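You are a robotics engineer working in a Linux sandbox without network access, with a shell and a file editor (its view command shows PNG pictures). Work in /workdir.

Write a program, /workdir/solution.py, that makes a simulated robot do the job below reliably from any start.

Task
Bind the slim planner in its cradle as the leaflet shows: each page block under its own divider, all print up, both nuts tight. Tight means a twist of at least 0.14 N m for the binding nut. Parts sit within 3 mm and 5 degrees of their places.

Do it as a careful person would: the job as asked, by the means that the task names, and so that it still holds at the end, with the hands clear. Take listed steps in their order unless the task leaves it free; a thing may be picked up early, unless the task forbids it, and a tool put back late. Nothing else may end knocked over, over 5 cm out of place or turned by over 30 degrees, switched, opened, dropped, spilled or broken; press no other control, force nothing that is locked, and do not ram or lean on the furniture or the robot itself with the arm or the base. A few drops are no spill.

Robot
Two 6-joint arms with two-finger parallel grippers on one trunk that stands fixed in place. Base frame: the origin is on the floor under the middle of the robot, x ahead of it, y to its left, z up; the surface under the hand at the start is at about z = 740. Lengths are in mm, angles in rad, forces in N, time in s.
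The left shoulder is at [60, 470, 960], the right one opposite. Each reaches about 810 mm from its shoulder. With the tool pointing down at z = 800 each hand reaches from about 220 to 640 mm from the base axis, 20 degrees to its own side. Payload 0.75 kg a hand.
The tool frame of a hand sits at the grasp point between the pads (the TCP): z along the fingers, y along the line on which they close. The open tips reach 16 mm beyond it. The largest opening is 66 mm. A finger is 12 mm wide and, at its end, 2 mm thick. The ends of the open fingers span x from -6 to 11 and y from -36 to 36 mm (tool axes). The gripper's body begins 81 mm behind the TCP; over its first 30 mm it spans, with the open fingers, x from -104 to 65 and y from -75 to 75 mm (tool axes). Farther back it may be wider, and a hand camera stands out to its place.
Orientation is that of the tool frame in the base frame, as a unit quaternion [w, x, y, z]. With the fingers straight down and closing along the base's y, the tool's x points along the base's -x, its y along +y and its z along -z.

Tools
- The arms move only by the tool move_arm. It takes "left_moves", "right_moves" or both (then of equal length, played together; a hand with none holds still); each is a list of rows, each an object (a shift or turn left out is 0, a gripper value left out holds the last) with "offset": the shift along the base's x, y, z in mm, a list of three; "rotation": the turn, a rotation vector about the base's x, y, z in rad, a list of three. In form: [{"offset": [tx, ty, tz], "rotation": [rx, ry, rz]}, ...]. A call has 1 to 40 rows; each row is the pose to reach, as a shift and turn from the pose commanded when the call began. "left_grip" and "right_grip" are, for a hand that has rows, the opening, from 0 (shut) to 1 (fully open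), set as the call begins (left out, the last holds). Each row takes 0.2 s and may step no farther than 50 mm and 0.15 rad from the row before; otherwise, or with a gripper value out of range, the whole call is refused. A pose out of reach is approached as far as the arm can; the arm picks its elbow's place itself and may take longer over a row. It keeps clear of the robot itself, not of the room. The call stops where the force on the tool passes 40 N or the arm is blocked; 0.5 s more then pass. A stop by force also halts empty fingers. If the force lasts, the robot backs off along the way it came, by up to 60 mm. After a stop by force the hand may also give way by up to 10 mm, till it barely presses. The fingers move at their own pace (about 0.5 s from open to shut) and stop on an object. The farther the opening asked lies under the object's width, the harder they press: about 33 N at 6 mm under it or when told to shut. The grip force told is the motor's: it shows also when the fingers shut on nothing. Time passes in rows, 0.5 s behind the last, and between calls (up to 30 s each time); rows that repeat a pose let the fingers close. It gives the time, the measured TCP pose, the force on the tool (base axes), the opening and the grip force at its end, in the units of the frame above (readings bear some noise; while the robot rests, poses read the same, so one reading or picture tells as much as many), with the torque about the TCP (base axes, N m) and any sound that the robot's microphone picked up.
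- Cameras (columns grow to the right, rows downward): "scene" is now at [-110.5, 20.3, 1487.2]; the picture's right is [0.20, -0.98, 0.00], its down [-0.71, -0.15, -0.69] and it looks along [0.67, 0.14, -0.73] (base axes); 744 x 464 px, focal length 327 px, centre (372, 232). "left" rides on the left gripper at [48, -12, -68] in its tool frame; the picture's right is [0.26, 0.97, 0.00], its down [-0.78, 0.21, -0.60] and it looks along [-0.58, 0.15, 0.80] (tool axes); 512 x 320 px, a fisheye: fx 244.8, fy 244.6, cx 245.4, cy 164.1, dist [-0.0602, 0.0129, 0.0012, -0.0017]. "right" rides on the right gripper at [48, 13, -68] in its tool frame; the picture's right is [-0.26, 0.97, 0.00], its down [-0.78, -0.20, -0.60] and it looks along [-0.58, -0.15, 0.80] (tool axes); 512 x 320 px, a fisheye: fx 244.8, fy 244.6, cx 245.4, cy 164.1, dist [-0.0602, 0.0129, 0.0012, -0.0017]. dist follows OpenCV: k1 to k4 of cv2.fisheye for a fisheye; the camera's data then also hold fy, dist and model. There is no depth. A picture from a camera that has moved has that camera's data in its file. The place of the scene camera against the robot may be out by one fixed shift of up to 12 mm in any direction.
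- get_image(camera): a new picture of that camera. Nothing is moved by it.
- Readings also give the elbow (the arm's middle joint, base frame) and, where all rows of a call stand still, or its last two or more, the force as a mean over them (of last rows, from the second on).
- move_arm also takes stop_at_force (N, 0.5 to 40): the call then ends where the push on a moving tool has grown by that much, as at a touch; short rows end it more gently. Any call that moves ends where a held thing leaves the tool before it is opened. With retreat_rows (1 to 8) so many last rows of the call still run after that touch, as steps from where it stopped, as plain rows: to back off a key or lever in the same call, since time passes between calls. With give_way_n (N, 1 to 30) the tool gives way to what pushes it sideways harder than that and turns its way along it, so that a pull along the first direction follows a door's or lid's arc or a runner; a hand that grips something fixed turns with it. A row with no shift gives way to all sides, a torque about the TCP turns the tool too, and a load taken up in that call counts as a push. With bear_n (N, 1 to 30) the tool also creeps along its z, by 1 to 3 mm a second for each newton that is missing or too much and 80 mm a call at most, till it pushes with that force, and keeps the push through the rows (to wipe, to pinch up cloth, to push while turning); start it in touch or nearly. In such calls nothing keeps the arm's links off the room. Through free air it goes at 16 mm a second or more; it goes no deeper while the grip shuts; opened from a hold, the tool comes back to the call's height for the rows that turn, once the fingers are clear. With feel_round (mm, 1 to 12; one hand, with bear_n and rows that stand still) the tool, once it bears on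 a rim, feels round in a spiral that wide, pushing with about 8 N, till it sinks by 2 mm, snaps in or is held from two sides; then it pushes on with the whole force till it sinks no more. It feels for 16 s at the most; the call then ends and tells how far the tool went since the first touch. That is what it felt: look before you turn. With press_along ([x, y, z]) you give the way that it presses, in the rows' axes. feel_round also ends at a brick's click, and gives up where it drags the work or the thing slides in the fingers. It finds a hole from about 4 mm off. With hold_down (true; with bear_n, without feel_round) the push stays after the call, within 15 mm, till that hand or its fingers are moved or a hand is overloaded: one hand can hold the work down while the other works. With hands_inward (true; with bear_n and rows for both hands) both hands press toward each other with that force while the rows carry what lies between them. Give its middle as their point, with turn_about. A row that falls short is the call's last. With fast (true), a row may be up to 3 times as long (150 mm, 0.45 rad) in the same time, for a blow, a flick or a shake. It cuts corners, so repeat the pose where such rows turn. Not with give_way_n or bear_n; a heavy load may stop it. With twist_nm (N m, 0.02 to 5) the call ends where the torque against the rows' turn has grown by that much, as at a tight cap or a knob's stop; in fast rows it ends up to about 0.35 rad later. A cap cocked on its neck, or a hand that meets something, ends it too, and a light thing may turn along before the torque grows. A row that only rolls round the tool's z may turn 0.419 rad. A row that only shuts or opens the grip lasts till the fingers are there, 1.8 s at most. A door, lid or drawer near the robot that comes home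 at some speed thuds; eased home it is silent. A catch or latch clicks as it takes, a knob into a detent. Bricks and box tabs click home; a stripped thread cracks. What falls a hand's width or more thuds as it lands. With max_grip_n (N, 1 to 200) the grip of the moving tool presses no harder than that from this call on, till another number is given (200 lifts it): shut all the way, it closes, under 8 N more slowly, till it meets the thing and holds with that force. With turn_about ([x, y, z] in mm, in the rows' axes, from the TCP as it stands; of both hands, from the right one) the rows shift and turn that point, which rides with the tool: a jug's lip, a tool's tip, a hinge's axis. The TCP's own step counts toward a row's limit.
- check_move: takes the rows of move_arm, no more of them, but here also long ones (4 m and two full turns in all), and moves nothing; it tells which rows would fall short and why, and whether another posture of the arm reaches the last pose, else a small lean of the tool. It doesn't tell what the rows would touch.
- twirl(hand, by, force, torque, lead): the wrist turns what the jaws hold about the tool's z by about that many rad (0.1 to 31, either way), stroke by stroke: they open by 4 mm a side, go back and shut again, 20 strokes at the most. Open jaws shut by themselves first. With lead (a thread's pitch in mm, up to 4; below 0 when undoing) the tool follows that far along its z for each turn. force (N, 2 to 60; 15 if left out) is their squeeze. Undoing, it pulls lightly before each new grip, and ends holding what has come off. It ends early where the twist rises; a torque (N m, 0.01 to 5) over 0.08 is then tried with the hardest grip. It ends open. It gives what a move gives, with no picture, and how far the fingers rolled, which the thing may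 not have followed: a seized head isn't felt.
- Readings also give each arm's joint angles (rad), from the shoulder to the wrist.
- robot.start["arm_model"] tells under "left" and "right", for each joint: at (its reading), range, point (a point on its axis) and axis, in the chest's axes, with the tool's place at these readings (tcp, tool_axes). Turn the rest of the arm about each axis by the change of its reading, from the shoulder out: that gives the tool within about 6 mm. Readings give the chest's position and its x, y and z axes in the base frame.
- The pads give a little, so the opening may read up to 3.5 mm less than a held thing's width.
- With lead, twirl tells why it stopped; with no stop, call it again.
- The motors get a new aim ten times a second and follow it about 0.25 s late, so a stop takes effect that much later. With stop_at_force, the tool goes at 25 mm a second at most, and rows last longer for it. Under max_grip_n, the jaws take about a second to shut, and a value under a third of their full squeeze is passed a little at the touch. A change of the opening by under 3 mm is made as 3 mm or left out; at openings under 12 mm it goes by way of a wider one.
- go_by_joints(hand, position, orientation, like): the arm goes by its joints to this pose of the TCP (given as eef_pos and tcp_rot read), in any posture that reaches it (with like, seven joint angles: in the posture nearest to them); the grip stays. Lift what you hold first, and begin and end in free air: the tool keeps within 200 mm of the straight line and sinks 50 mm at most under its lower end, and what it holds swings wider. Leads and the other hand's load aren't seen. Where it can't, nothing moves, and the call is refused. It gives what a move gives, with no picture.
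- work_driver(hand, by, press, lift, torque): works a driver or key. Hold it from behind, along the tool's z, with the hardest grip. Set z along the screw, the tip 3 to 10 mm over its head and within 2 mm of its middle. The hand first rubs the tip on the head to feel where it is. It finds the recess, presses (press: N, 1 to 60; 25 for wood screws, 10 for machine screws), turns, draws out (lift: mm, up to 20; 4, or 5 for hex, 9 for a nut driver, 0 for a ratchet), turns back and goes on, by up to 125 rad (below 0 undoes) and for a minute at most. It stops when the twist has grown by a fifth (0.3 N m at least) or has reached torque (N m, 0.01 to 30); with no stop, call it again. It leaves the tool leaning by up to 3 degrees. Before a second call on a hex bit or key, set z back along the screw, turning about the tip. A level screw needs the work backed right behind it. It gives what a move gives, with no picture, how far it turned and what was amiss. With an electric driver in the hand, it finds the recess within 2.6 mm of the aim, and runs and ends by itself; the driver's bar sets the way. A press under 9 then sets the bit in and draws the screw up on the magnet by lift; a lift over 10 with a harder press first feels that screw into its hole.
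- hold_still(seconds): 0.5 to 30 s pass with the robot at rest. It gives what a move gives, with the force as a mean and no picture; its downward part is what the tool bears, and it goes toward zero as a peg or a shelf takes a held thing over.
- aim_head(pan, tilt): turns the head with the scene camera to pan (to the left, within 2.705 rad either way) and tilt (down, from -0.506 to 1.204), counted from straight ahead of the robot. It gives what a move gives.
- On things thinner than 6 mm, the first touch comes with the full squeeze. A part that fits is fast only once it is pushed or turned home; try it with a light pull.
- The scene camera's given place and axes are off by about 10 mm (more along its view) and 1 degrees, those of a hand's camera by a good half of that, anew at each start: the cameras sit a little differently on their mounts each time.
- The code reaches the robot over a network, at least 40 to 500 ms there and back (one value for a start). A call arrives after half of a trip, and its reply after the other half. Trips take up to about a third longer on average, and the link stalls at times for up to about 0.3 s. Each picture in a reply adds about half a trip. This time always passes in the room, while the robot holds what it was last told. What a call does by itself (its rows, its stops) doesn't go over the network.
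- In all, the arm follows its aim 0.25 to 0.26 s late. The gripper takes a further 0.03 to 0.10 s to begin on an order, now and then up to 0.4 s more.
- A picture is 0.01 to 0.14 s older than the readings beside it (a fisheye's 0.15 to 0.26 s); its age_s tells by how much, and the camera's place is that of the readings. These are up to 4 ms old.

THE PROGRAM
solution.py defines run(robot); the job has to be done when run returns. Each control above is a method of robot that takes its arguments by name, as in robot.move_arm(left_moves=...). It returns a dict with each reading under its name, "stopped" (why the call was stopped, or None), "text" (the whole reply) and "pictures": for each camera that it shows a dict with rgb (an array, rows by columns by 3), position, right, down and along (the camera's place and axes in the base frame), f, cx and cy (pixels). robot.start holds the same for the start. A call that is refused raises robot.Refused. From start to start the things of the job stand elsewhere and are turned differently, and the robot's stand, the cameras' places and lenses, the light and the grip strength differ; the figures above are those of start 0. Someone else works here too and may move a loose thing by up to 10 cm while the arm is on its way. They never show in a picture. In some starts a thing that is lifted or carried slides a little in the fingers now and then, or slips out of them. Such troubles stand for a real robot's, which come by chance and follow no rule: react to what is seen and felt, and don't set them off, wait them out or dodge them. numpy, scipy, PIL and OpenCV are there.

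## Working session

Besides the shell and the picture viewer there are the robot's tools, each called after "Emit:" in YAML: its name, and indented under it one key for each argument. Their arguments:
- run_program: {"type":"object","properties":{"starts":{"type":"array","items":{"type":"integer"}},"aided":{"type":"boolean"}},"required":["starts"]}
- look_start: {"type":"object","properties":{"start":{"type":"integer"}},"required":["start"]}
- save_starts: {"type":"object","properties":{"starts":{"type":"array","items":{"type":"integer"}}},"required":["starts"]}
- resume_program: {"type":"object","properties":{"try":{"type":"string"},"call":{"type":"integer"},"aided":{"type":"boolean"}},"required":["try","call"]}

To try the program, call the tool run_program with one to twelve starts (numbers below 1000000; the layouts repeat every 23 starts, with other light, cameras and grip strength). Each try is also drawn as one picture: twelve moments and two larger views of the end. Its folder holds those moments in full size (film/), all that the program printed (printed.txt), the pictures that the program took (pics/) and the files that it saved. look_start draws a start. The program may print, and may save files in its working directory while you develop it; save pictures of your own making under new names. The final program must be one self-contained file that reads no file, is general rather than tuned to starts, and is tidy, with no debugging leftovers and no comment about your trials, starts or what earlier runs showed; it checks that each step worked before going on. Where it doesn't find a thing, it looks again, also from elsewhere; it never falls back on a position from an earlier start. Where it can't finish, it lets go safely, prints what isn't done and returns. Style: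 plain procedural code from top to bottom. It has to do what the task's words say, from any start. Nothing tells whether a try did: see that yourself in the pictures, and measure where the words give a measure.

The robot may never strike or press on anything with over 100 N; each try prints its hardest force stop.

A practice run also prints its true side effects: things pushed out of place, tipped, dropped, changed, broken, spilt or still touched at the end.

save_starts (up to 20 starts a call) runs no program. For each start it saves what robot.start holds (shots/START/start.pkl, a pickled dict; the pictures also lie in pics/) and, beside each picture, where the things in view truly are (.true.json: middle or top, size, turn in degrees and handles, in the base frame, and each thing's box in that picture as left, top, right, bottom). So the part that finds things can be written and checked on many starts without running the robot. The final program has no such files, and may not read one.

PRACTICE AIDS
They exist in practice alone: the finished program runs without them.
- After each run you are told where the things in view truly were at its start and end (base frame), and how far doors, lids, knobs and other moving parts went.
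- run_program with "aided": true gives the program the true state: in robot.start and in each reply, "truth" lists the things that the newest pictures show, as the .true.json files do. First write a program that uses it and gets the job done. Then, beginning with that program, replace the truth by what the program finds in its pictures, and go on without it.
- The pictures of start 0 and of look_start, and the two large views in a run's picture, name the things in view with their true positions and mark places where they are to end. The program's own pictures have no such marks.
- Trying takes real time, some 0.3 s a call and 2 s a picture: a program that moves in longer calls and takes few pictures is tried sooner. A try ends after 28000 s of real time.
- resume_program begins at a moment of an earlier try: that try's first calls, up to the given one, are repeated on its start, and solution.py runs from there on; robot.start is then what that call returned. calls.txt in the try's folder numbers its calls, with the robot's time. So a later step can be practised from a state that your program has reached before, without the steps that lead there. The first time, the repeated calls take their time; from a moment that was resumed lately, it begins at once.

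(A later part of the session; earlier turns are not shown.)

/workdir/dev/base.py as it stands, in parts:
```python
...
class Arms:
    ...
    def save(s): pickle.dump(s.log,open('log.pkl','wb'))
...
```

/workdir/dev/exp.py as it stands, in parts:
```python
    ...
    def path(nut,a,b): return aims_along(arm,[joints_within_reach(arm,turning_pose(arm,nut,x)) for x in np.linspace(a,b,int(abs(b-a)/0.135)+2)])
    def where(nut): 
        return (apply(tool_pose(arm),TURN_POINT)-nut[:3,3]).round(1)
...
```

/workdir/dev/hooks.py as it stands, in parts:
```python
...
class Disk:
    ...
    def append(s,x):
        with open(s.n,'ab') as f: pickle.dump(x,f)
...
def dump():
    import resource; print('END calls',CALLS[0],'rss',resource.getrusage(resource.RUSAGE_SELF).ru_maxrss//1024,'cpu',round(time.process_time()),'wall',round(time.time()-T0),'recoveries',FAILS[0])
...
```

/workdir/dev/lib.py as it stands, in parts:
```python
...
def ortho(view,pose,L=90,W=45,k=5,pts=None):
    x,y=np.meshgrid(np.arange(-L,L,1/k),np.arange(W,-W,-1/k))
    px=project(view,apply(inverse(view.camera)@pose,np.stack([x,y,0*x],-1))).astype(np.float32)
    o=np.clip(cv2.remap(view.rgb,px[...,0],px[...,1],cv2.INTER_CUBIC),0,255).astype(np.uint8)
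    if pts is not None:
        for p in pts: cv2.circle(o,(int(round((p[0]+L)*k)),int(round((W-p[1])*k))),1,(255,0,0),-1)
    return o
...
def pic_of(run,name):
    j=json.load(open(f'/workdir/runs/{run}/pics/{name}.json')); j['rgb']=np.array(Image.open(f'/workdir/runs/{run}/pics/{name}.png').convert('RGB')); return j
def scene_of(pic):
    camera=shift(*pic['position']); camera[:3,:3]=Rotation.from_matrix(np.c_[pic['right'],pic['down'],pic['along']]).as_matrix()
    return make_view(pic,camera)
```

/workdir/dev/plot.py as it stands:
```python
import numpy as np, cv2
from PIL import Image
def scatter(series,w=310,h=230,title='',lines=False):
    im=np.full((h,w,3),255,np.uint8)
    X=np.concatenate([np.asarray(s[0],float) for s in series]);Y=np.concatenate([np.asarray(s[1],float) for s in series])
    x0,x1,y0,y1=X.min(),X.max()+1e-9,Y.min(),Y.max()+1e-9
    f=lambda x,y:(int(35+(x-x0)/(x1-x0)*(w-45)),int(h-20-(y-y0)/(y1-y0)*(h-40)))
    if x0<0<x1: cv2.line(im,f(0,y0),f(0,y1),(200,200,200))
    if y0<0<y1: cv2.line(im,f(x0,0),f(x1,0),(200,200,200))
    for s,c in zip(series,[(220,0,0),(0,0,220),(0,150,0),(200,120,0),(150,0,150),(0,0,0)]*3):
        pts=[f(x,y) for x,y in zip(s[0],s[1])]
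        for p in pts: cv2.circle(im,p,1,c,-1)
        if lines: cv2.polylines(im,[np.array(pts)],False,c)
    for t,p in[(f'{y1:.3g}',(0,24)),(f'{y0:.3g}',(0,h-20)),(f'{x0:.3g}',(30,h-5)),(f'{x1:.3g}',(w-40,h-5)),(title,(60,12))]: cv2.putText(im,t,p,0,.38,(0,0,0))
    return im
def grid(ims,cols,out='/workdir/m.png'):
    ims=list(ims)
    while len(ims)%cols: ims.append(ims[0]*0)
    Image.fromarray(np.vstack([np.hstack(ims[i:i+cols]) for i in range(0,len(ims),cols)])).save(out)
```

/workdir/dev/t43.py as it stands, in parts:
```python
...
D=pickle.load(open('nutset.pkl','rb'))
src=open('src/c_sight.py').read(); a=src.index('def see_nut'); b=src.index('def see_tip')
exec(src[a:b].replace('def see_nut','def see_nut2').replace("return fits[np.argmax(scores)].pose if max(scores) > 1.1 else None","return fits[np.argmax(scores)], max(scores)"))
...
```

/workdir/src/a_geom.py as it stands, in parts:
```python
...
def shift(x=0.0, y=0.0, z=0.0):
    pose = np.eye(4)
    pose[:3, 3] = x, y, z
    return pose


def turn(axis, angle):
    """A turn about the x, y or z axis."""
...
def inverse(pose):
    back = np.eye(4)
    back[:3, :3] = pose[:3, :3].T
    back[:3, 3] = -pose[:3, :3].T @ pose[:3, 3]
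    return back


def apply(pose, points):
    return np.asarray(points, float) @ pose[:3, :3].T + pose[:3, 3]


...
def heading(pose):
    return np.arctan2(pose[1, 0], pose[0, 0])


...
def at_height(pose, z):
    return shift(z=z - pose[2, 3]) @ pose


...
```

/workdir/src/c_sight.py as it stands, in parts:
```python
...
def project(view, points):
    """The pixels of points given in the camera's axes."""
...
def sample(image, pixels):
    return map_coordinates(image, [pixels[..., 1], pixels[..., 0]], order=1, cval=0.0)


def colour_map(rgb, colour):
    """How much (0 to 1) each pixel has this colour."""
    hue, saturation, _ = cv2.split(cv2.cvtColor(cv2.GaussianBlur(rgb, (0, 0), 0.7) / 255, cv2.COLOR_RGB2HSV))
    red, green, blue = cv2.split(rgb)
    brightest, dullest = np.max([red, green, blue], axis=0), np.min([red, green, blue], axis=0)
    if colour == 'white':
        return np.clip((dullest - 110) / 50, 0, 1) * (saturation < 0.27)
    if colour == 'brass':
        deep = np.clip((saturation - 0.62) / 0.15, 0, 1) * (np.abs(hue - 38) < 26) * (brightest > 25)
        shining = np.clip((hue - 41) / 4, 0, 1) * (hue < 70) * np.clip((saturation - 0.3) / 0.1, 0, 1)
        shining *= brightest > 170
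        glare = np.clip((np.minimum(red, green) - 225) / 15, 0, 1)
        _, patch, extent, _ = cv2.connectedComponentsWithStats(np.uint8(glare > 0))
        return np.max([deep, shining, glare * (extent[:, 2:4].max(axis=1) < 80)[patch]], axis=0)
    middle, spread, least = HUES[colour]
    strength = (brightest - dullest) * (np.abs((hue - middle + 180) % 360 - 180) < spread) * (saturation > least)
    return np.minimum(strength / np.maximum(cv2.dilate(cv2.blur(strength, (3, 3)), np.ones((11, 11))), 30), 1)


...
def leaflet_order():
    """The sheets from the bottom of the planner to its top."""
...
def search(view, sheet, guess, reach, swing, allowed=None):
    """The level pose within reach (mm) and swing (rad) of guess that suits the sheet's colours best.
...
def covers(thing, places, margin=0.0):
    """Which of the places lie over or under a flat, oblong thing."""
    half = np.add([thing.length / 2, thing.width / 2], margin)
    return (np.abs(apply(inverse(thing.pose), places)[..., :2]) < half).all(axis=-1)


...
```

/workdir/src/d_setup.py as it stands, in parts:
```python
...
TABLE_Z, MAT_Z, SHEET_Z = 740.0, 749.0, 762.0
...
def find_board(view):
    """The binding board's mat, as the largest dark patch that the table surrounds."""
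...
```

```bash
cd /workdir && ls runs/041_start73/pics | grep png | sed -n '130,150p' | tr '\n' ' '; sed -n '520,600p' runs/041_start73/calls.txt | awk '{printf "%s:%s:%s ", $1,$2,substr($4,1,4)}'
```

```text
455_left.png 460_left.png 474_right.png 478_right.png 484_right.png 490_right.png 495_right.png 498_right.png 501_right.png 510_right.png 513_right.png 518_right.png 533_left.png 536_left.png 552_left.png 561_left.png 566_scene.png 571_left.png 578_left.png 585_scene.png 590_left.png 520:636.8:get_ 521:638.4:move 522:641.8:move 523:643.0:move 524:644.0:hold 525:644.0:get_ 526:646.5:move 527:651.2:move 528:656.0:move 529:657.9:move 530:659.1:move 531:660.1:hold 532:660.2:get_ 533:662.3:move 534:667.0:move 535:671.8:move 536:673.0:move 537:674.2:aim_ 538:674.2:get_ 539:675.8:move 540:679.1:move 541:680.4:move 542:681.5:hold 543:681.5:get_ 544:683.8:move 545:688.7:move 546:693.4:move 547:695.4:move 548:696.5:move 549:697.6:hold 550:697.6:get_ 551:703.6:move 552:708.3:move 553:709.5:move 554:710.9:aim_ 555:710.9:get_ 556:712.5:move 557:715.8:move 558:717.0:move 559:718.0:hold 560:718.1:get_ 561:724.0:move 562:728.8:move 563:730.7:move 564:731.9:move 565:732.9:hold 566:733.0:get_ 567:735.1:move 568:736.2:move 569:737.0:go_b 570:738.1:move 571:738.9:go_b 572:741.2:move 573:742.5:move 574:743.6:hold 575:743.6:get_ 576:745.1:move 577:749.9:move 578:754.5:move 579:755.7:aim_ 580:755.7:get_ 581:757.3:move 582:760.7:move 583:761.8:move 584:762.9:hold 585:762.9:get_ 586:765.2:move 587:770.0:move 588:774.8:move 589:776.7:move 590:777.9:move 591:778.9:hold 592:779.2:get_ 593:781.3:move 594:786.0:move 595:790.8:move 596:792.0:move 597:793.2:aim_ 598:793.2:get_ 599:794.8:move 600:798.1:move 
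```

```bash
cd /workdir && cat > dev/sheet.py <<'EOF'
import sys,numpy as np,cv2
from PIL import Image
run=sys.argv[1]; names=sys.argv[2:]
import glob
ims=[]
for n in names:
    f=glob.glob(f'/workdir/runs/{run}/pics/{int(n):03d}_*.png')[0]
    im=cv2.resize(np.array(Image.open(f).convert('RGB')),(512,320)); cv2.putText(im,f.split('/')[-1],(4,14),0,.5,(255,255,0)); ims.append(im)
while len(ims)%3: ims.append(ims[0]*0)
Image.fromarray(np.vstack([np.hstack(ims[i:i+3]) for i in range(0,len(ims),3)])).save('/workdir/m.png')
EOF
python3 dev/sheet.py 041_start73 533 536 552 561 571 578
```

```text
(no output)
```

View /workdir/m.png

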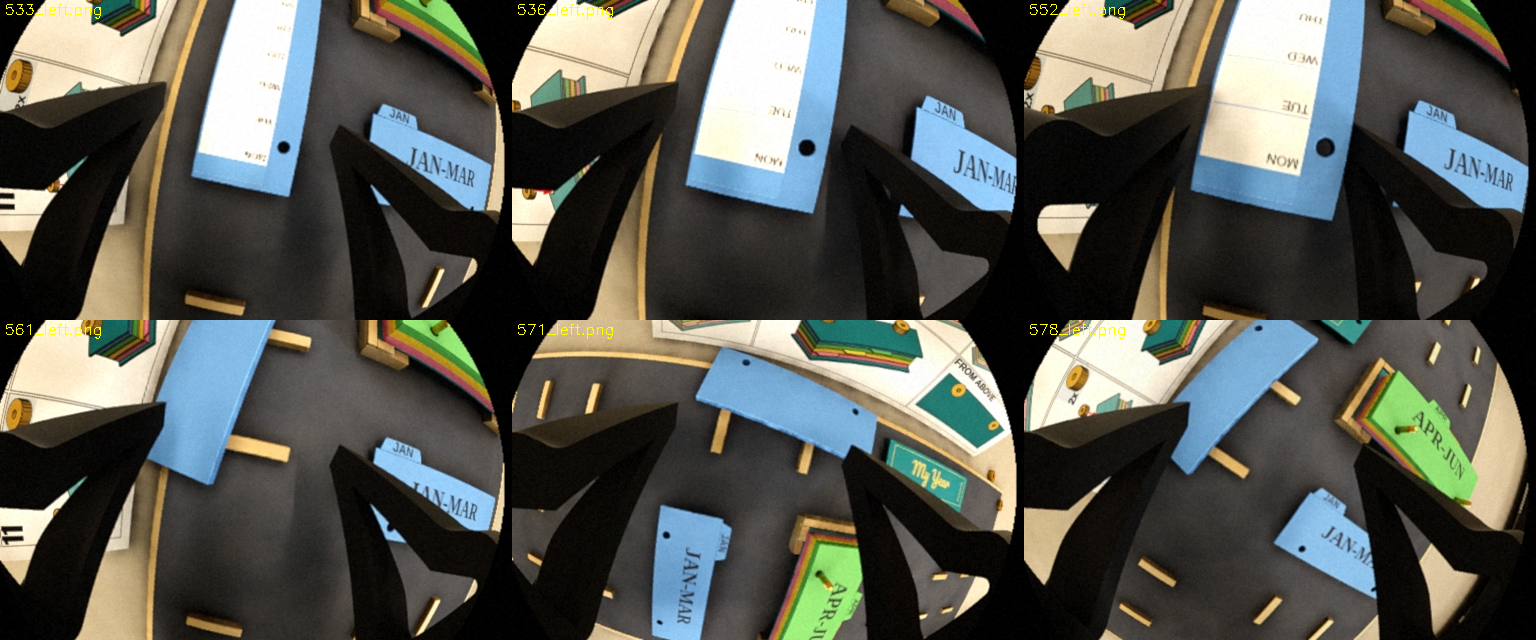

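```bash
cd /workdir && ls runs/041_start76/pics | grep png | tr '\n' ' ' | sed 's/.png//g; s/_left/L/g; s/_right/R/g; s/_scene/S/g'
```

```text
000L 000R 000S 004S 009L 012L 016L 022L 026L 029L 033L 036L 040L 043L 047L 050L 054L 057L 061L 064L 068L 074R 077R 081R 087R 091R 094R 098R 1004L 101R 1031R 1034R 1037R 1043R 1046R 1056R 105R 1063L 1066L 1079L 108R 1099L 1117L 1124L 1127L 112R 1142L 115R 1166L 1177L 1187L 1197L 119R 1208L 1218L 1228L 122R 1251L 1269L 126R 1276L 1279L 1293L 129R 1313L 1332L 133R 1342L 139L 142L 149R 152R 158R 161R 168R 174R 185R 189R 192R 195R 201R 214L 217L 224L 229L 237L 240L 243L 246L 252L 268L 271L 277L 283L 294L 298L 303L 308L 314L 317L 320L 323L 327L 341R 344R 350R 355R 362R 365R 368R 374R 388L 391L 396L 401L 422L 425L 428L 433L 447R 451R 456R 462R 470R 473R 478R 493L 496L 507L 514L 527L 532S 537L 543L 551L 557L 564L 576L 579L 584L 597L 601L 607L 612L 632L 635L 639L 653R 659R 664R 671R 680R 683R 690R 695R 708R 711R 715R 727R 732S 737R 745R 749R 756R 764R 793R 796R 801R 807R 812S 817R 824R 829R 835R 842R 872R 875R 880R 887L 890L 904L 920L 927L 933L 939L 946L 952L 958L 965L 971L 977L 983L 
```

View /workdir/runs/041_start76/film.png

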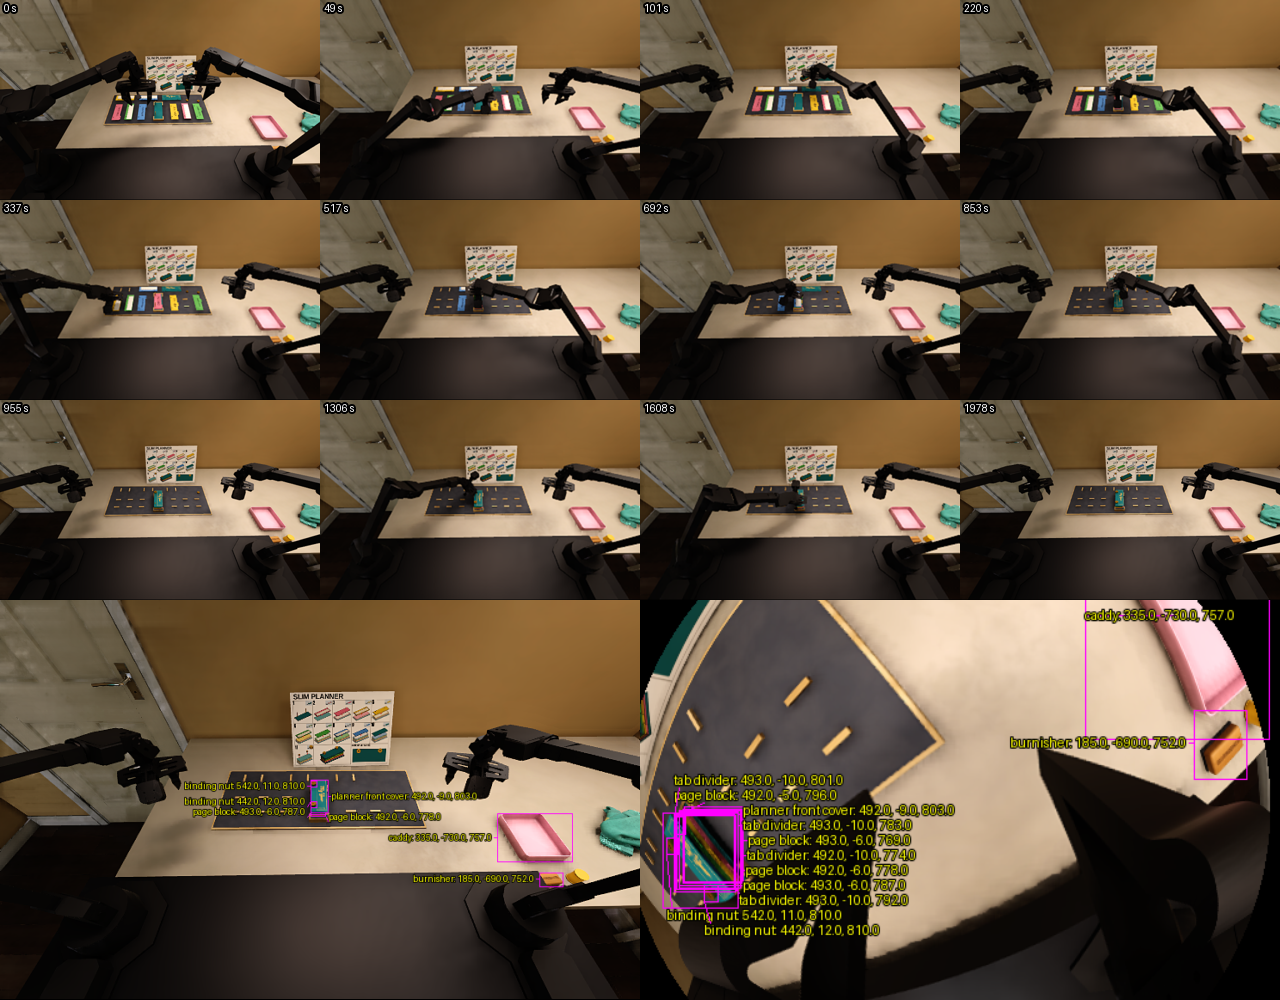

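```bash
cd /workdir && cat > dev/t61.py <<'EOF'
exec(open('/workdir/dev/lib.py').read())
for n in ('004','532','732','812'):
    view=scene_of(pic_of('041_start76',n+'_scene'))
    board=find_board(view); print(n,board.pose[:3,3],np.degrees(heading(board.pose)))
EOF
python3 dev/t61.py; python3 dev/sheet.py 041_start76 496 507 514 527 543 551 557 564 576 579 584 597
```

```text
004 [546.72  18.72 749.  ] 90.71615988016129
532 [545.69  17.99 749.  ] 90.57293862104416
732 [545.7   17.91 749.  ] 90.5729386806488
812 [545.69  17.91 749.  ] 90.57293862104416
```

View /workdir/m.png

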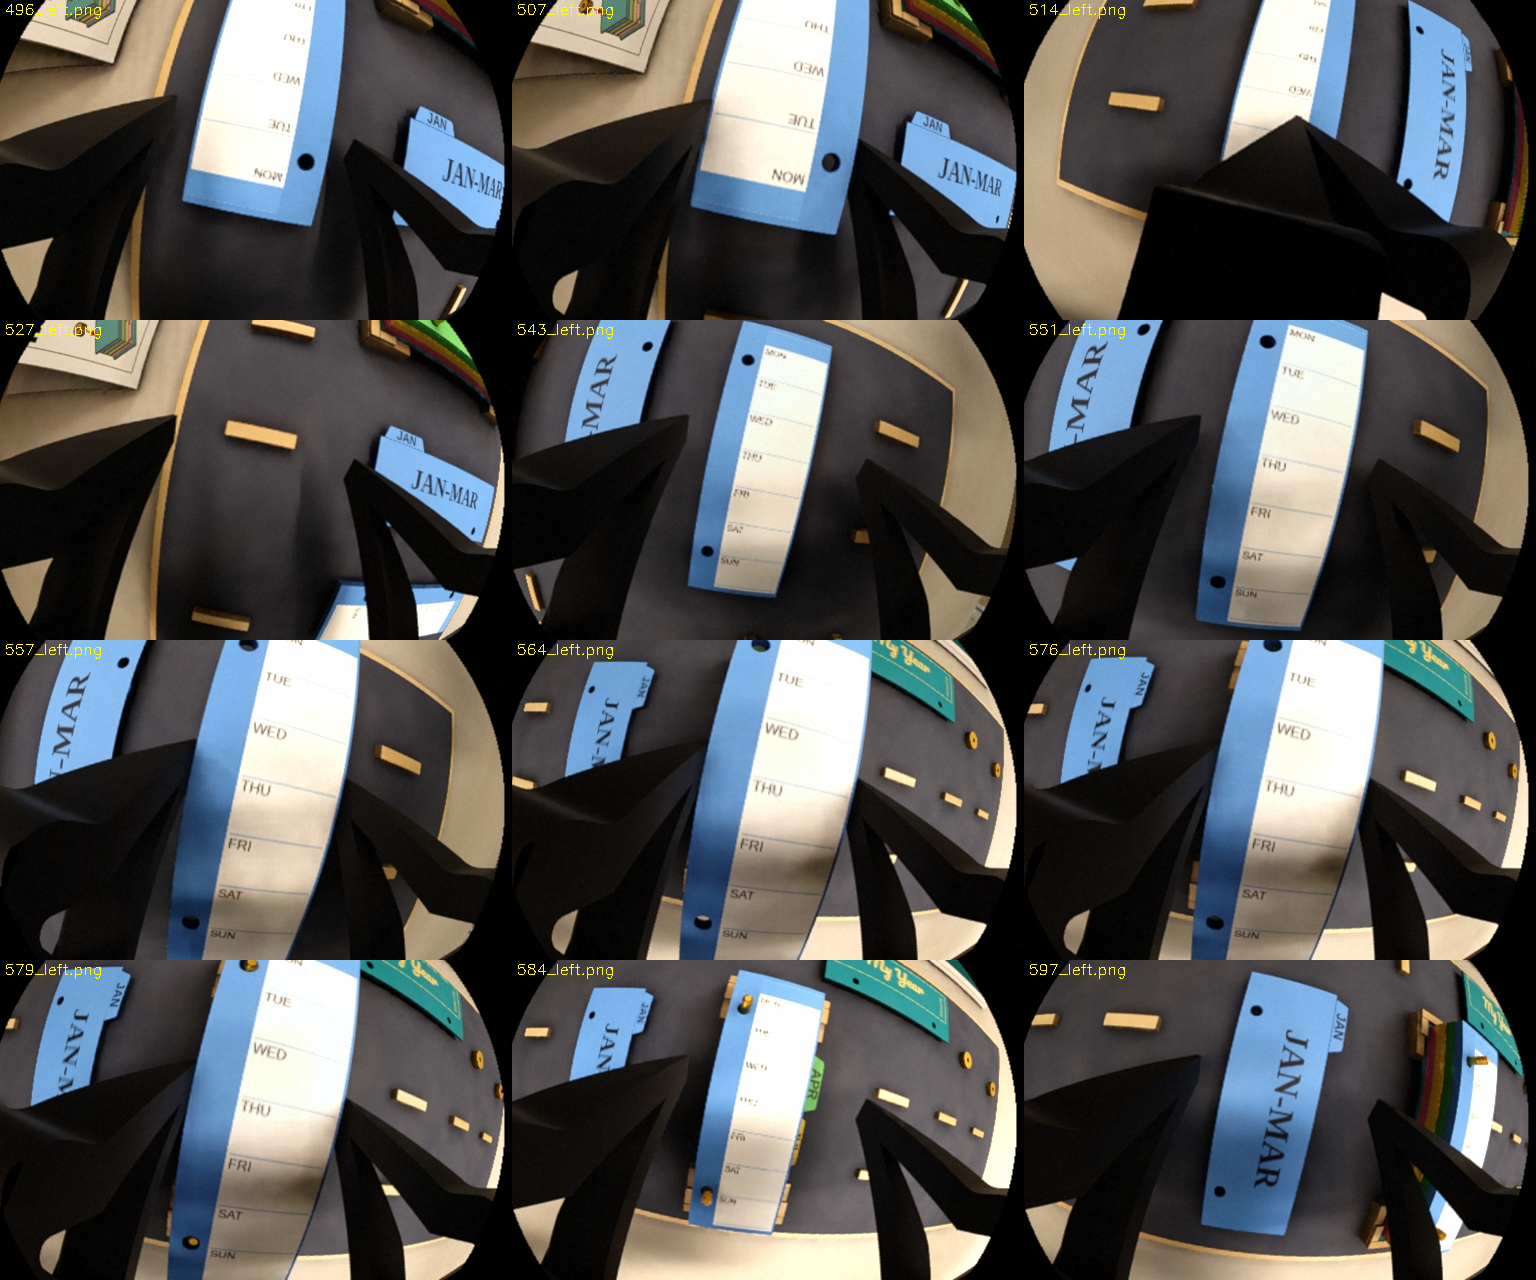

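```bash
cd /workdir && python3 dev/sheet.py 041_start76 904 927 958 971 977 983 1004 1031 1034 1046 1056 1079; sed -n '925,1000p' runs/041_start76/calls.txt | awk '{printf "%s:%s:%s ", $1,$2,substr($4,1,2)}'
```

```text
925:1300.5:mo 926:1301.8:mo 927:1303.2:mo 928:1304.6:mo 929:1306.0:mo 930:1307.4:mo 931:1308.8:mo 932:1310.1:mo 933:1315.1:mo 934:1317.9:mo 935:1319.2:mo 936:1320.6:mo 937:1322.0:mo 938:1323.3:mo 939:1324.7:mo 940:1326.1:mo 941:1327.5:mo 942:1332.5:mo 943:1333.5:ho 944:1333.5:ge 945:1336.3:mo 946:1337.6:mo 947:1339.1:mo 948:1340.5:mo 949:1341.8:mo 950:1343.2:mo 951:1344.5:mo 952:1345.9:mo 953:1351.5:mo 954:1354.1:mo 955:1355.5:mo 956:1356.8:mo 957:1358.2:mo 958:1360.1:mo 959:1361.7:mo 960:1362.9:mo 961:1364.2:mo 962:1365.0:go 963:1366.2:mo 964:1367.0:go 965:1368.1:mo 966:1372.5:mo 967:1375.9:mo 968:1377.1:mo 969:1378.1:ho 970:1378.2:ge 971:1379.5:mo 972:1380.5:ho 973:1380.6:ge 974:1381.9:mo 975:1382.9:ho 976:1383.0:ge 977:1384.3:mo 978:1385.4:mo 979:1387.2:mo 980:1388.4:mo 981:1389.4:ho 982:1389.5:ge 983:1390.7:mo 984:1391.8:ho 985:1391.8:ge 986:1393.1:mo 987:1393.9:go 988:1395.0:mo 989:1396.2:mo 990:1397.1:go 991:1398.2:mo 992:1400.0:mo 993:1401.2:mo 994:1402.2:ho 995:1402.3:ge 996:1403.6:mo 997:1404.8:mo 998:1408.1:mo 999:1411.7:mo 1000:1412.9:mo 
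```

View /workdir/m.png

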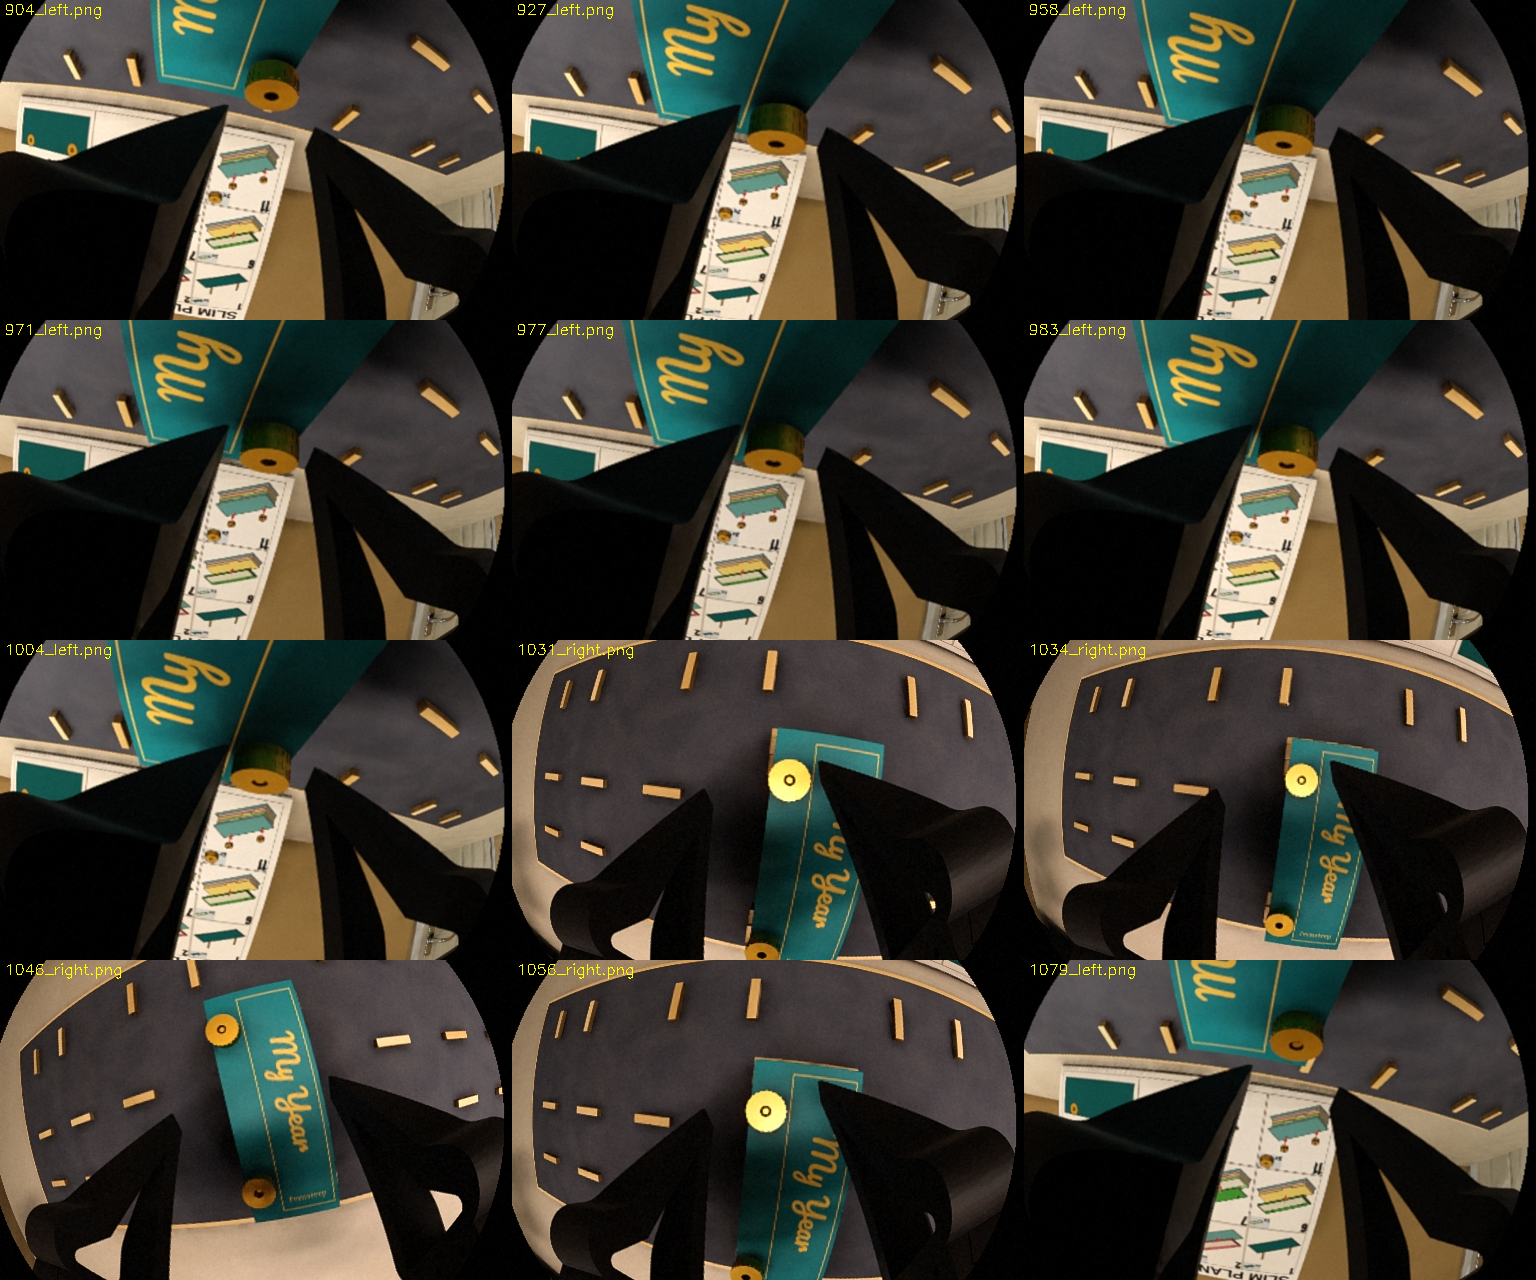

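Emit:
save_starts:
  starts: [1000,1001,1002,1003,1004,1005,1006,1007,1008,1009,1010,1011,1012,1013,1014,1015,1016,1017,1018,1019]

```text
shots/1000: start.pkl, pics/000_scene.true.json, pics/000_right.true.json, pics/000_left.true.json
shots/1001: start.pkl, pics/000_scene.true.json, pics/000_right.true.json, pics/000_left.true.json
shots/1002: start.pkl, pics/000_scene.true.json, pics/000_right.true.json, pics/000_left.true.json
shots/1003: start.pkl, pics/000_scene.true.json, pics/000_right.true.json, pics/000_left.true.json
shots/1004: start.pkl, pics/000_scene.true.json, pics/000_right.true.json, pics/000_left.true.json
shots/1005: start.pkl, pics/000_scene.true.json, pics/000_right.true.json, pics/000_left.true.json
shots/1006: start.pkl, pics/000_scene.true.json, pics/000_right.true.json, pics/000_left.true.json
shots/1007: start.pkl, pics/000_scene.true.json, pics/000_right.true.json, pics/000_left.true.json
shots/1008: start.pkl, pics/000_scene.true.json, pics/000_right.true.json, pics/000_left.true.json
shots/1009: start.pkl, pics/000_scene.true.json, pics/000_right.true.json, pics/000_left.true.json
shots/1010: start.pkl, pics/000_scene.true.json, pics/000_right.true.json, pics/000_left.true.json
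shots/1011: start.pkl, pics/000_scene.true.json, pics/000_right.true.json, pics/000_left.true.json
shots/1012: start.pkl, pics/000_scene.true.json, pics/000_right.true.json, pics/000_left.true.json
shots/1013: start.pkl, pics/000_scene.true.json, pics/000_right.true.json, pics/000_left.true.json
shots/1014: start.pkl, pics/000_scene.true.json, pics/000_right.true.json, pics/000_left.true.json
shots/1015: start.pkl, pics/000_scene.true.json, pics/000_right.true.json, pics/000_left.true.json
shots/1016: start.pkl, pics/000_scene.true.json, pics/000_right.true.json, pics/000_left.true.json
shots/1017: start.pkl, pics/000_scene.true.json, pics/000_right.true.json, pics/000_left.true.json
shots/1018: start.pkl, pics/000_scene.true.json, pics/000_right.true.json, pics/000_left.true.json
shots/1019: start.pkl, pics/000_scene.true.json, pics/000_right.true.json, pics/000_left.true.json
```

```bash
cd /workdir; ls shots | tr '\n' ' '; ls -R shots/1000 | head -20; python3 -c "
import json,glob
j=json.load(open(glob.glob('shots/1000/pics/*scene.true.json')[0])); print(json.dumps(j)[:900])"
```

```text
0 1 10 1000 1001 1002 1003 1004 1005 1006 1007 1008 1009 1010 1011 1012 1013 1014 1015 1016 1017 1018 1019 11 12 13 14 15 16 17 18 19 2 23 24 25 26 27 28 29 3 30 31 32 33 34 35 36 37 38 39 4 40 41 42 5 6 7 8 9 shots/1000:
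pics
start.pkl

shots/1000/pics:
000_left.json
000_left.png
000_left.true.json
000_right.json
000_right.png
000_right.true.json
000_scene.json
000_scene.png
000_scene.true.json
{"time_s": 0.0, "things": [{"name": "page block", "centre": [480.0, -207.0, 760.0], "size": [51.0, 148.0, 7.0], "yaw": -90.0, "tilt": 0, "foot_top_z": [757.0, 764.0], "box": [375, 240, 411, 290]}, {"name": "tab divider", "centre": [480.0, 299.0, 758.0], "size": [59.0, 148.0, 2.0], "yaw": -90.0, "tilt": 0, "foot_top_z": [757.0, 759.0], "box": [157, 278, 189, 337]}, {"name": "page block", "centre": [622.0, 270.0, 760.0], "size": [51.0, 148.0, 7.0], "yaw": 0.0, "tilt": 0, "foot_top_z": [757.0, 764.0], "box": [165, 246, 216, 268]}, {"name": "tab divider", "centre": [480.0, -121.0, 758.0], "size": [59.0, 148.0, 2.0], "yaw": -90.0, "tilt": 0, "foot_top_z": [757.0, 759.0], "box": [341, 247, 374, 298]}, {"name": "page block", "centre": [480.0, 213.0, 760.0], "size": [51.0, 148.0, 7.0], "yaw": -90.0, "tilt": 0, "foot_top_z": [757.0, 764.0], "box": [200, 271, 227, 328]}, {"name": "tab divider", "c
```

Emit:
save_starts:
  starts: [1020,1021,1022,1023,1024,1025,1026,1027,1028,1029,1030,1031,1032,1033,1034,1035,1036,1037,1038,1039]

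```text
shots/1020: start.pkl, pics/000_scene.true.json, pics/000_right.true.json, pics/000_left.true.json
shots/1021: start.pkl, pics/000_scene.true.json, pics/000_right.true.json, pics/000_left.true.json
shots/1022: start.pkl, pics/000_scene.true.json, pics/000_right.true.json, pics/000_left.true.json
shots/1023: start.pkl, pics/000_scene.true.json, pics/000_right.true.json, pics/000_left.true.json
shots/1024: start.pkl, pics/000_scene.true.json, pics/000_right.true.json, pics/000_left.true.json
shots/1025: start.pkl, pics/000_scene.true.json, pics/000_right.true.json, pics/000_left.true.json
shots/1026: start.pkl, pics/000_scene.true.json, pics/000_right.true.json, pics/000_left.true.json
shots/1027: start.pkl, pics/000_scene.true.json, pics/000_right.true.json, pics/000_left.true.json
shots/1028: start.pkl, pics/000_scene.true.json, pics/000_right.true.json, pics/000_left.true.json
shots/1029: start.pkl, pics/000_scene.true.json, pics/000_right.true.json, pics/000_left.true.json
shots/1030: start.pkl, pics/000_scene.true.json, pics/000_right.true.json, pics/000_left.true.json
shots/1031: start.pkl, pics/000_scene.true.json, pics/000_right.true.json, pics/000_left.true.json
shots/1032: start.pkl, pics/000_scene.true.json, pics/000_right.true.json, pics/000_left.true.json
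shots/1033: start.pkl, pics/000_scene.true.json, pics/000_right.true.json, pics/000_left.true.json
shots/1034: start.pkl, pics/000_scene.true.json, pics/000_right.true.json, pics/000_left.true.json
shots/1035: start.pkl, pics/000_scene.true.json, pics/000_right.true.json, pics/000_left.true.json
shots/1036: start.pkl, pics/000_scene.true.json, pics/000_right.true.json, pics/000_left.true.json
shots/1037: start.pkl, pics/000_scene.true.json, pics/000_right.true.json, pics/000_left.true.json
shots/1038: start.pkl, pics/000_scene.true.json, pics/000_right.true.json, pics/000_left.true.json
shots/1039: start.pkl, pics/000_scene.true.json, pics/000_right.true.json, pics/000_left.true.json
```

Emit:
save_starts:
  starts: [1040,1041,1042,1043,1044,1045,1046,1047,1048,1049,1050,1051,1052,1053,1054,1055,1056,1057,1058,1059]

```text
shots/1040: start.pkl, pics/000_scene.true.json, pics/000_right.true.json, pics/000_left.true.json
shots/1041: start.pkl, pics/000_scene.true.json, pics/000_right.true.json, pics/000_left.true.json
shots/1042: start.pkl, pics/000_scene.true.json, pics/000_right.true.json, pics/000_left.true.json
shots/1043: start.pkl, pics/000_scene.true.json, pics/000_right.true.json, pics/000_left.true.json
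shots/1044: start.pkl, pics/000_scene.true.json, pics/000_right.true.json, pics/000_left.true.json
shots/1045: start.pkl, pics/000_scene.true.json, pics/000_right.true.json, pics/000_left.true.json
shots/1046: start.pkl, pics/000_scene.true.json, pics/000_right.true.json, pics/000_left.true.json
shots/1047: start.pkl, pics/000_scene.true.json, pics/000_right.true.json, pics/000_left.true.json
shots/1048: start.pkl, pics/000_scene.true.json, pics/000_right.true.json, pics/000_left.true.json
shots/1049: start.pkl, pics/000_scene.true.json, pics/000_right.true.json, pics/000_left.true.json
shots/1050: start.pkl, pics/000_scene.true.json, pics/000_right.true.json, pics/000_left.true.json
shots/1051: start.pkl, pics/000_scene.true.json, pics/000_right.true.json, pics/000_left.true.json
shots/1052: start.pkl, pics/000_scene.true.json, pics/000_right.true.json, pics/000_left.true.json
shots/1053: start.pkl, pics/000_scene.true.json, pics/000_right.true.json, pics/000_left.true.json
shots/1054: start.pkl, pics/000_scene.true.json, pics/000_right.true.json, pics/000_left.true.json
shots/1055: start.pkl, pics/000_scene.true.json, pics/000_right.true.json, pics/000_left.true.json
shots/1056: start.pkl, pics/000_scene.true.json, pics/000_right.true.json, pics/000_left.true.json
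shots/1057: start.pkl, pics/000_scene.true.json, pics/000_right.true.json, pics/000_left.true.json
shots/1058: start.pkl, pics/000_scene.true.json, pics/000_right.true.json, pics/000_left.true.json
shots/1059: start.pkl, pics/000_scene.true.json, pics/000_right.true.json, pics/000_left.true.json
```

Emit:
save_starts:
  starts: [1060,1061,1062,1063,1064,1065,1066,1067,1068,1069,1070,1071,1072,1073,1074,1075,1076,1077,1078,1079]

```text
shots/1060: start.pkl, pics/000_scene.true.json, pics/000_right.true.json, pics/000_left.true.json
shots/1061: start.pkl, pics/000_scene.true.json, pics/000_right.true.json, pics/000_left.true.json
shots/1062: start.pkl, pics/000_scene.true.json, pics/000_right.true.json, pics/000_left.true.json
shots/1063: start.pkl, pics/000_scene.true.json, pics/000_right.true.json, pics/000_left.true.json
shots/1064: start.pkl, pics/000_scene.true.json, pics/000_right.true.json, pics/000_left.true.json
shots/1065: start.pkl, pics/000_scene.true.json, pics/000_right.true.json, pics/000_left.true.json
shots/1066: start.pkl, pics/000_scene.true.json, pics/000_right.true.json, pics/000_left.true.json
shots/1067: start.pkl, pics/000_scene.true.json, pics/000_right.true.json, pics/000_left.true.json
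shots/1068: start.pkl, pics/000_scene.true.json, pics/000_right.true.json, pics/000_left.true.json
shots/1069: start.pkl, pics/000_scene.true.json, pics/000_right.true.json, pics/000_left.true.json
shots/1070: start.pkl, pics/000_scene.true.json, pics/000_right.true.json, pics/000_left.true.json
shots/1071: start.pkl, pics/000_scene.true.json, pics/000_right.true.json, pics/000_left.true.json
shots/1072: start.pkl, pics/000_scene.true.json, pics/000_right.true.json, pics/000_left.true.json
shots/1073: start.pkl, pics/000_scene.true.json, pics/000_right.true.json, pics/000_left.true.json
shots/1074: start.pkl, pics/000_scene.true.json, pics/000_right.true.json, pics/000_left.true.json
shots/1075: start.pkl, pics/000_scene.true.json, pics/000_right.true.json, pics/000_left.true.json
shots/1076: start.pkl, pics/000_scene.true.json, pics/000_right.true.json, pics/000_left.true.json
shots/1077: start.pkl, pics/000_scene.true.json, pics/000_right.true.json, pics/000_left.true.json
shots/1078: start.pkl, pics/000_scene.true.json, pics/000_right.true.json, pics/000_left.true.json
shots/1079: start.pkl, pics/000_scene.true.json, pics/000_right.true.json, pics/000_left.true.json
```

```bash
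cd /workdir && cat > dev/t62.py <<'EOF'
exec(open('/workdir/dev/lib.py').read())
import os
PL=[(485,0,766,0),(480,-207,764,0),(480,299,759,0),(622,270,764,90),(480,-121,759,0),(480,213,764,0),(480,-301,759,0),(622,80,764,90),(480,119,759,0),(625,-110,760,90)]
rows=[]
for s in sorted(map(int,os.listdir('shots'))):
    st=pickle.load(open(f'shots/{s}/start.pkl','rb'))
    for cam,pic in st['pictures'].items():
        v=scene_of(pic); light=v.rgb.max(axis=2)
        for sh,(x,y,z,a) in zip(leaflet_order(),PL):
            g=shift(x,y,z)@turn('z',np.radians(a))
            q=apply(inverse(v.camera),g[:3,3])
            if q[2]<50: continue
            p,sc=search(v,sh,g,40,0.12)
            if sc<0.33: continue
            def med(xs,ys):
                X,Y=np.meshgrid(xs,ys); px=project(v,apply(inverse(v.camera)@p,np.stack([X,Y,0*X],-1))).reshape(-1,2)
                if sample(v.clear,px).min()<1: return None
                c=np.stack([sample(v.rgb[...,k],px) for k in range(3)],1)
                if np.percentile(c.max(1),15)<35: return None
                return np.median(c,0)
            if 'block' in sh.name: c=med(np.arange(-40,41,4),[17,19]); w=med(np.arange(-60,50,4),[-14,-7,0])
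            else: c=med(np.arange(-64,65,4),[-16,-12,12,16]); w=None
            if c is not None: rows.append((s,cam,sh.name,sh.colour,sc,c))
            if w is not None: rows.append((s,cam,sh.name,'white',sc,w))
pickle.dump(rows,open('colours.pkl','wb'))
EOF
time python3 dev/t62.py; cat > dev/t63.py <<'EOF'
exec(open('/workdir/dev/lib.py').read())
rows=pickle.load(open('colours.pkl','rb'))
for cam in ('scene','hand'):
  for col in ('pink','yellow','green','blue','teal','white'):
    R=[r for r in rows if r[3]==col and (r[1]=='scene')==(cam=='scene')]
    c=np.float32([r[5] for r in R]); h=cv2.cvtColor(c[None]/255,cv2.COLOR_RGB2HSV)[0]
    if col=='pink': h[:,0]=(h[:,0]+180)%360+180
    P=[0,1,5,50,95,99,100]
    print(cam,col,len(R),'H',np.percentile(h[:,0],P).round(),'S',np.percentile(h[:,1],P).round(2),'V',np.percentile(h[:,2],P).round(2), np.percentile(c.min(1),P[:3]).round() if col=='white' else '')
EOF
python3 dev/t63.py
```

```text
scene pink 240 H [342. 344. 348. 354. 360. 361. 363.] S [0.25 0.31 0.38 0.5  0.56 0.59 0.6 ] V [0.58 0.62 0.67 0.87 1.   1.   1.  ] 
scene yellow 160 H [41. 41. 43. 46. 52. 59. 60.] S [0.6  0.68 0.73 0.81 0.88 0.9  0.93] V [0.64 0.72 0.75 0.93 1.   1.   1.  ] 
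scene green 238 H [ 96.  96.  99. 105. 114. 118. 121.] S [0.46 0.48 0.51 0.58 0.65 0.69 0.71] V [0.41 0.46 0.49 0.66 0.85 0.95 1.  ] 
scene blue 205 H [205. 206. 207. 210. 212. 213. 214.] S [0.37 0.39 0.41 0.5  0.59 0.61 0.65] V [0.46 0.52 0.57 0.72 0.9  0.97 0.98] 
scene teal 204 H [167. 168. 169. 177. 183. 185. 188.] S [0.65 0.69 0.72 0.78 0.84 0.85 0.86] V [0.28 0.28 0.32 0.43 0.55 0.59 0.61] 
scene white 346 H [ 12.  23.  30.  41.  68. 130. 346.] S [0.   0.   0.01 0.14 0.24 0.27 0.3 ] V [0.64 0.73 0.79 0.96 1.   1.   1.  ] [129. 145. 162.]
hand pink 349 H [342. 343. 347. 355. 360. 362. 365.] S [0.23 0.32 0.35 0.48 0.55 0.57 0.59] V [0.4 0.6 0.7 0.9 1.  1.  1. ] 
hand yellow 263 H [40. 41. 42. 46. 53. 59. 60.] S [0.51 0.57 0.71 0.81 0.88 0.9  0.91] V [0.65 0.7  0.75 0.91 1.   1.   1.  ] 
hand green 388 H [ 90.  93.  96. 105. 114. 118. 119.] S [0.27 0.44 0.47 0.55 0.64 0.67 0.7 ] V [0.45 0.48 0.52 0.68 0.85 0.94 1.  ] 
hand blue 299 H [204. 204. 206. 209. 212. 213. 213.] S [0.27 0.4  0.42 0.5  0.59 0.61 0.65] V [0.5  0.53 0.58 0.74 0.92 1.   1.  ] 
hand teal 148 H [165. 166. 169. 176. 183. 184. 186.] S [0.56 0.58 0.65 0.77 0.82 0.84 0.84] V [0.32 0.33 0.36 0.47 0.61 0.65 0.66] 
hand white 623 H [  3.  22.  31.  44. 141. 307. 358.] S [0.   0.   0.   0.12 0.25 0.29 0.33] V [0.67 0.75 0.82 0.96 1.   1.   1.  ] [139. 154. 169.]
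real	1m18.711s
user	1m18.550s
sys	0m2.512s
```

```bash
cd /workdir && python3 - <<'EOF'
p='src/c_sight.py'; t=open(p).read()
a='''        return np.clip((dullest - 110) / 50, 0, 1) * (saturation < 0.27)
'''
b='''        return np.clip((dullest - 100) / 45, 0, 1) * (saturation < np.where(np.abs(hue - 36) < 14, 0.42, 0.27))
'''
assert a in t; t=t.replace(a,b)
a='''    strength = (brightest - dullest) * (np.abs((hue - middle + 180) % 360 - 180) < spread) * (saturation > least)
'''
b='''    fitting = (np.abs((hue - middle + 180) % 360 - 180) < spread) & (saturation > least - 0.08 * (brightest > 240))
    strength = (brightest - dullest) * fitting
'''
assert a in t; t=t.replace(a,b)
open(p,'w').write(t)
EOF
cat > dev/t64.py <<'EOF'
exec(open('/workdir/dev/lib.py').read())
import os
runs=sorted(r for r in os.listdir('runs') if r[:3] in('036','039','040','041') and os.path.exists(f'runs/{r}/pics/004_scene.png'))
runs=runs[int(sys.argv[1])::2]
for r in runs:
    view=scene_of(pic_of(r,'004_scene')); board=find_board(view); found=[]; S=[]
    if board is None: print(r,'no board'); continue
    for sheet in leaflet_order():
        sheet.pose,score=search(view,sheet,at_height(board.pose,SHEET_Z),420,np.pi,lambda places: covers(board,places,25)&~np.any([covers(o,places) for o in found],axis=0))
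        found.append(sheet); S.append(score)
    print(r,np.array(S))
EOF
(python3 dev/t64.py 0 > o0.txt &  python3 dev/t64.py 1 > o1.txt; wait); cat o0.txt o1.txt | sed 's/[][]//g' | awk '{for(i=2;i<=11;i++){if(!(i in m)||$i<m[i])m[i]=$i; s[i]+=$i}; n++} END{print n; for(i=2;i<=11;i++) printf "%.2f/%.2f ", m[i], s[i]/n}'; echo; grep -h 'start77\|no board' o0.txt o1.txt;  cat o0.txt o1.txt | sed 's/[][]//g' | sort -k11 -n | head -4
```

```text
35
0.66/0.72 0.63/0.67 0.00/0.73 0.00/0.68 0.00/0.75 0.00/0.70 0.00/0.75 0.00/0.68 0.00/0.75 0.00/0.53 
040_start59 no board
041_start77 [0.79 0.71 0.72 0.7  0.72 0.73 0.74 0.7  0.76 0.36]
040_start59 no board
041_start77 0.79 0.71 0.72 0.7  0.72 0.73 0.74 0.7  0.76 0.36
039_start7 0.79 0.73 0.76 0.71 0.79 0.73 0.78 0.72 0.78 0.44
039_start16 0.76 0.71 0.76 0.74 0.8  0.7  0.81 0.73 0.8  0.46
```

```bash
cd /workdir && cat > dev/t65.py <<'EOF'
exec(open('/workdir/dev/lib.py').read())
ims=[]
for r in ('041_start77','039_start7'):
    v=scene_of(pic_of(r,'004_scene')); sh=leaflet_order()[-1]
    p,s=search(v,sh,shift(640,-115,762)@turn('z',np.pi/2),50,.1); o=ortho(v,p,k=3)
    m=colour_map(v.rgb,'teal'); v.rgb=np.dstack([m*255]*3); ims.append(np.hstack([o,ortho(v,p,k=3)]))
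v=scene_of(pic_of('040_start59','004_scene'))
x, y = np.meshgrid(np.arange(240, 900, 2.0), np.arange(-560, 560, 2.0), indexing='ij')
places = np.stack([x, y, 0 * x + MAT_Z], axis=-1)
light = sample(v.rgb[..., 0] + v.rgb[..., 1], project(v, apply(inverse(v.camera), places)))
dark = cv2.morphologyEx(np.uint8(light < 0.55 * np.percentile(light, 70)), cv2.MORPH_OPEN, np.ones((3, 3)))
a=np.hstack([np.clip(light/2,0,255),dark*255])[::-1,::-1][:,:1080]; ims.append(np.uint8(np.dstack([a]*3)))
Image.fromarray(np.vstack(ims)).save('m.png')
EOF
python3 dev/t65.py
```

```text
(no output)
```

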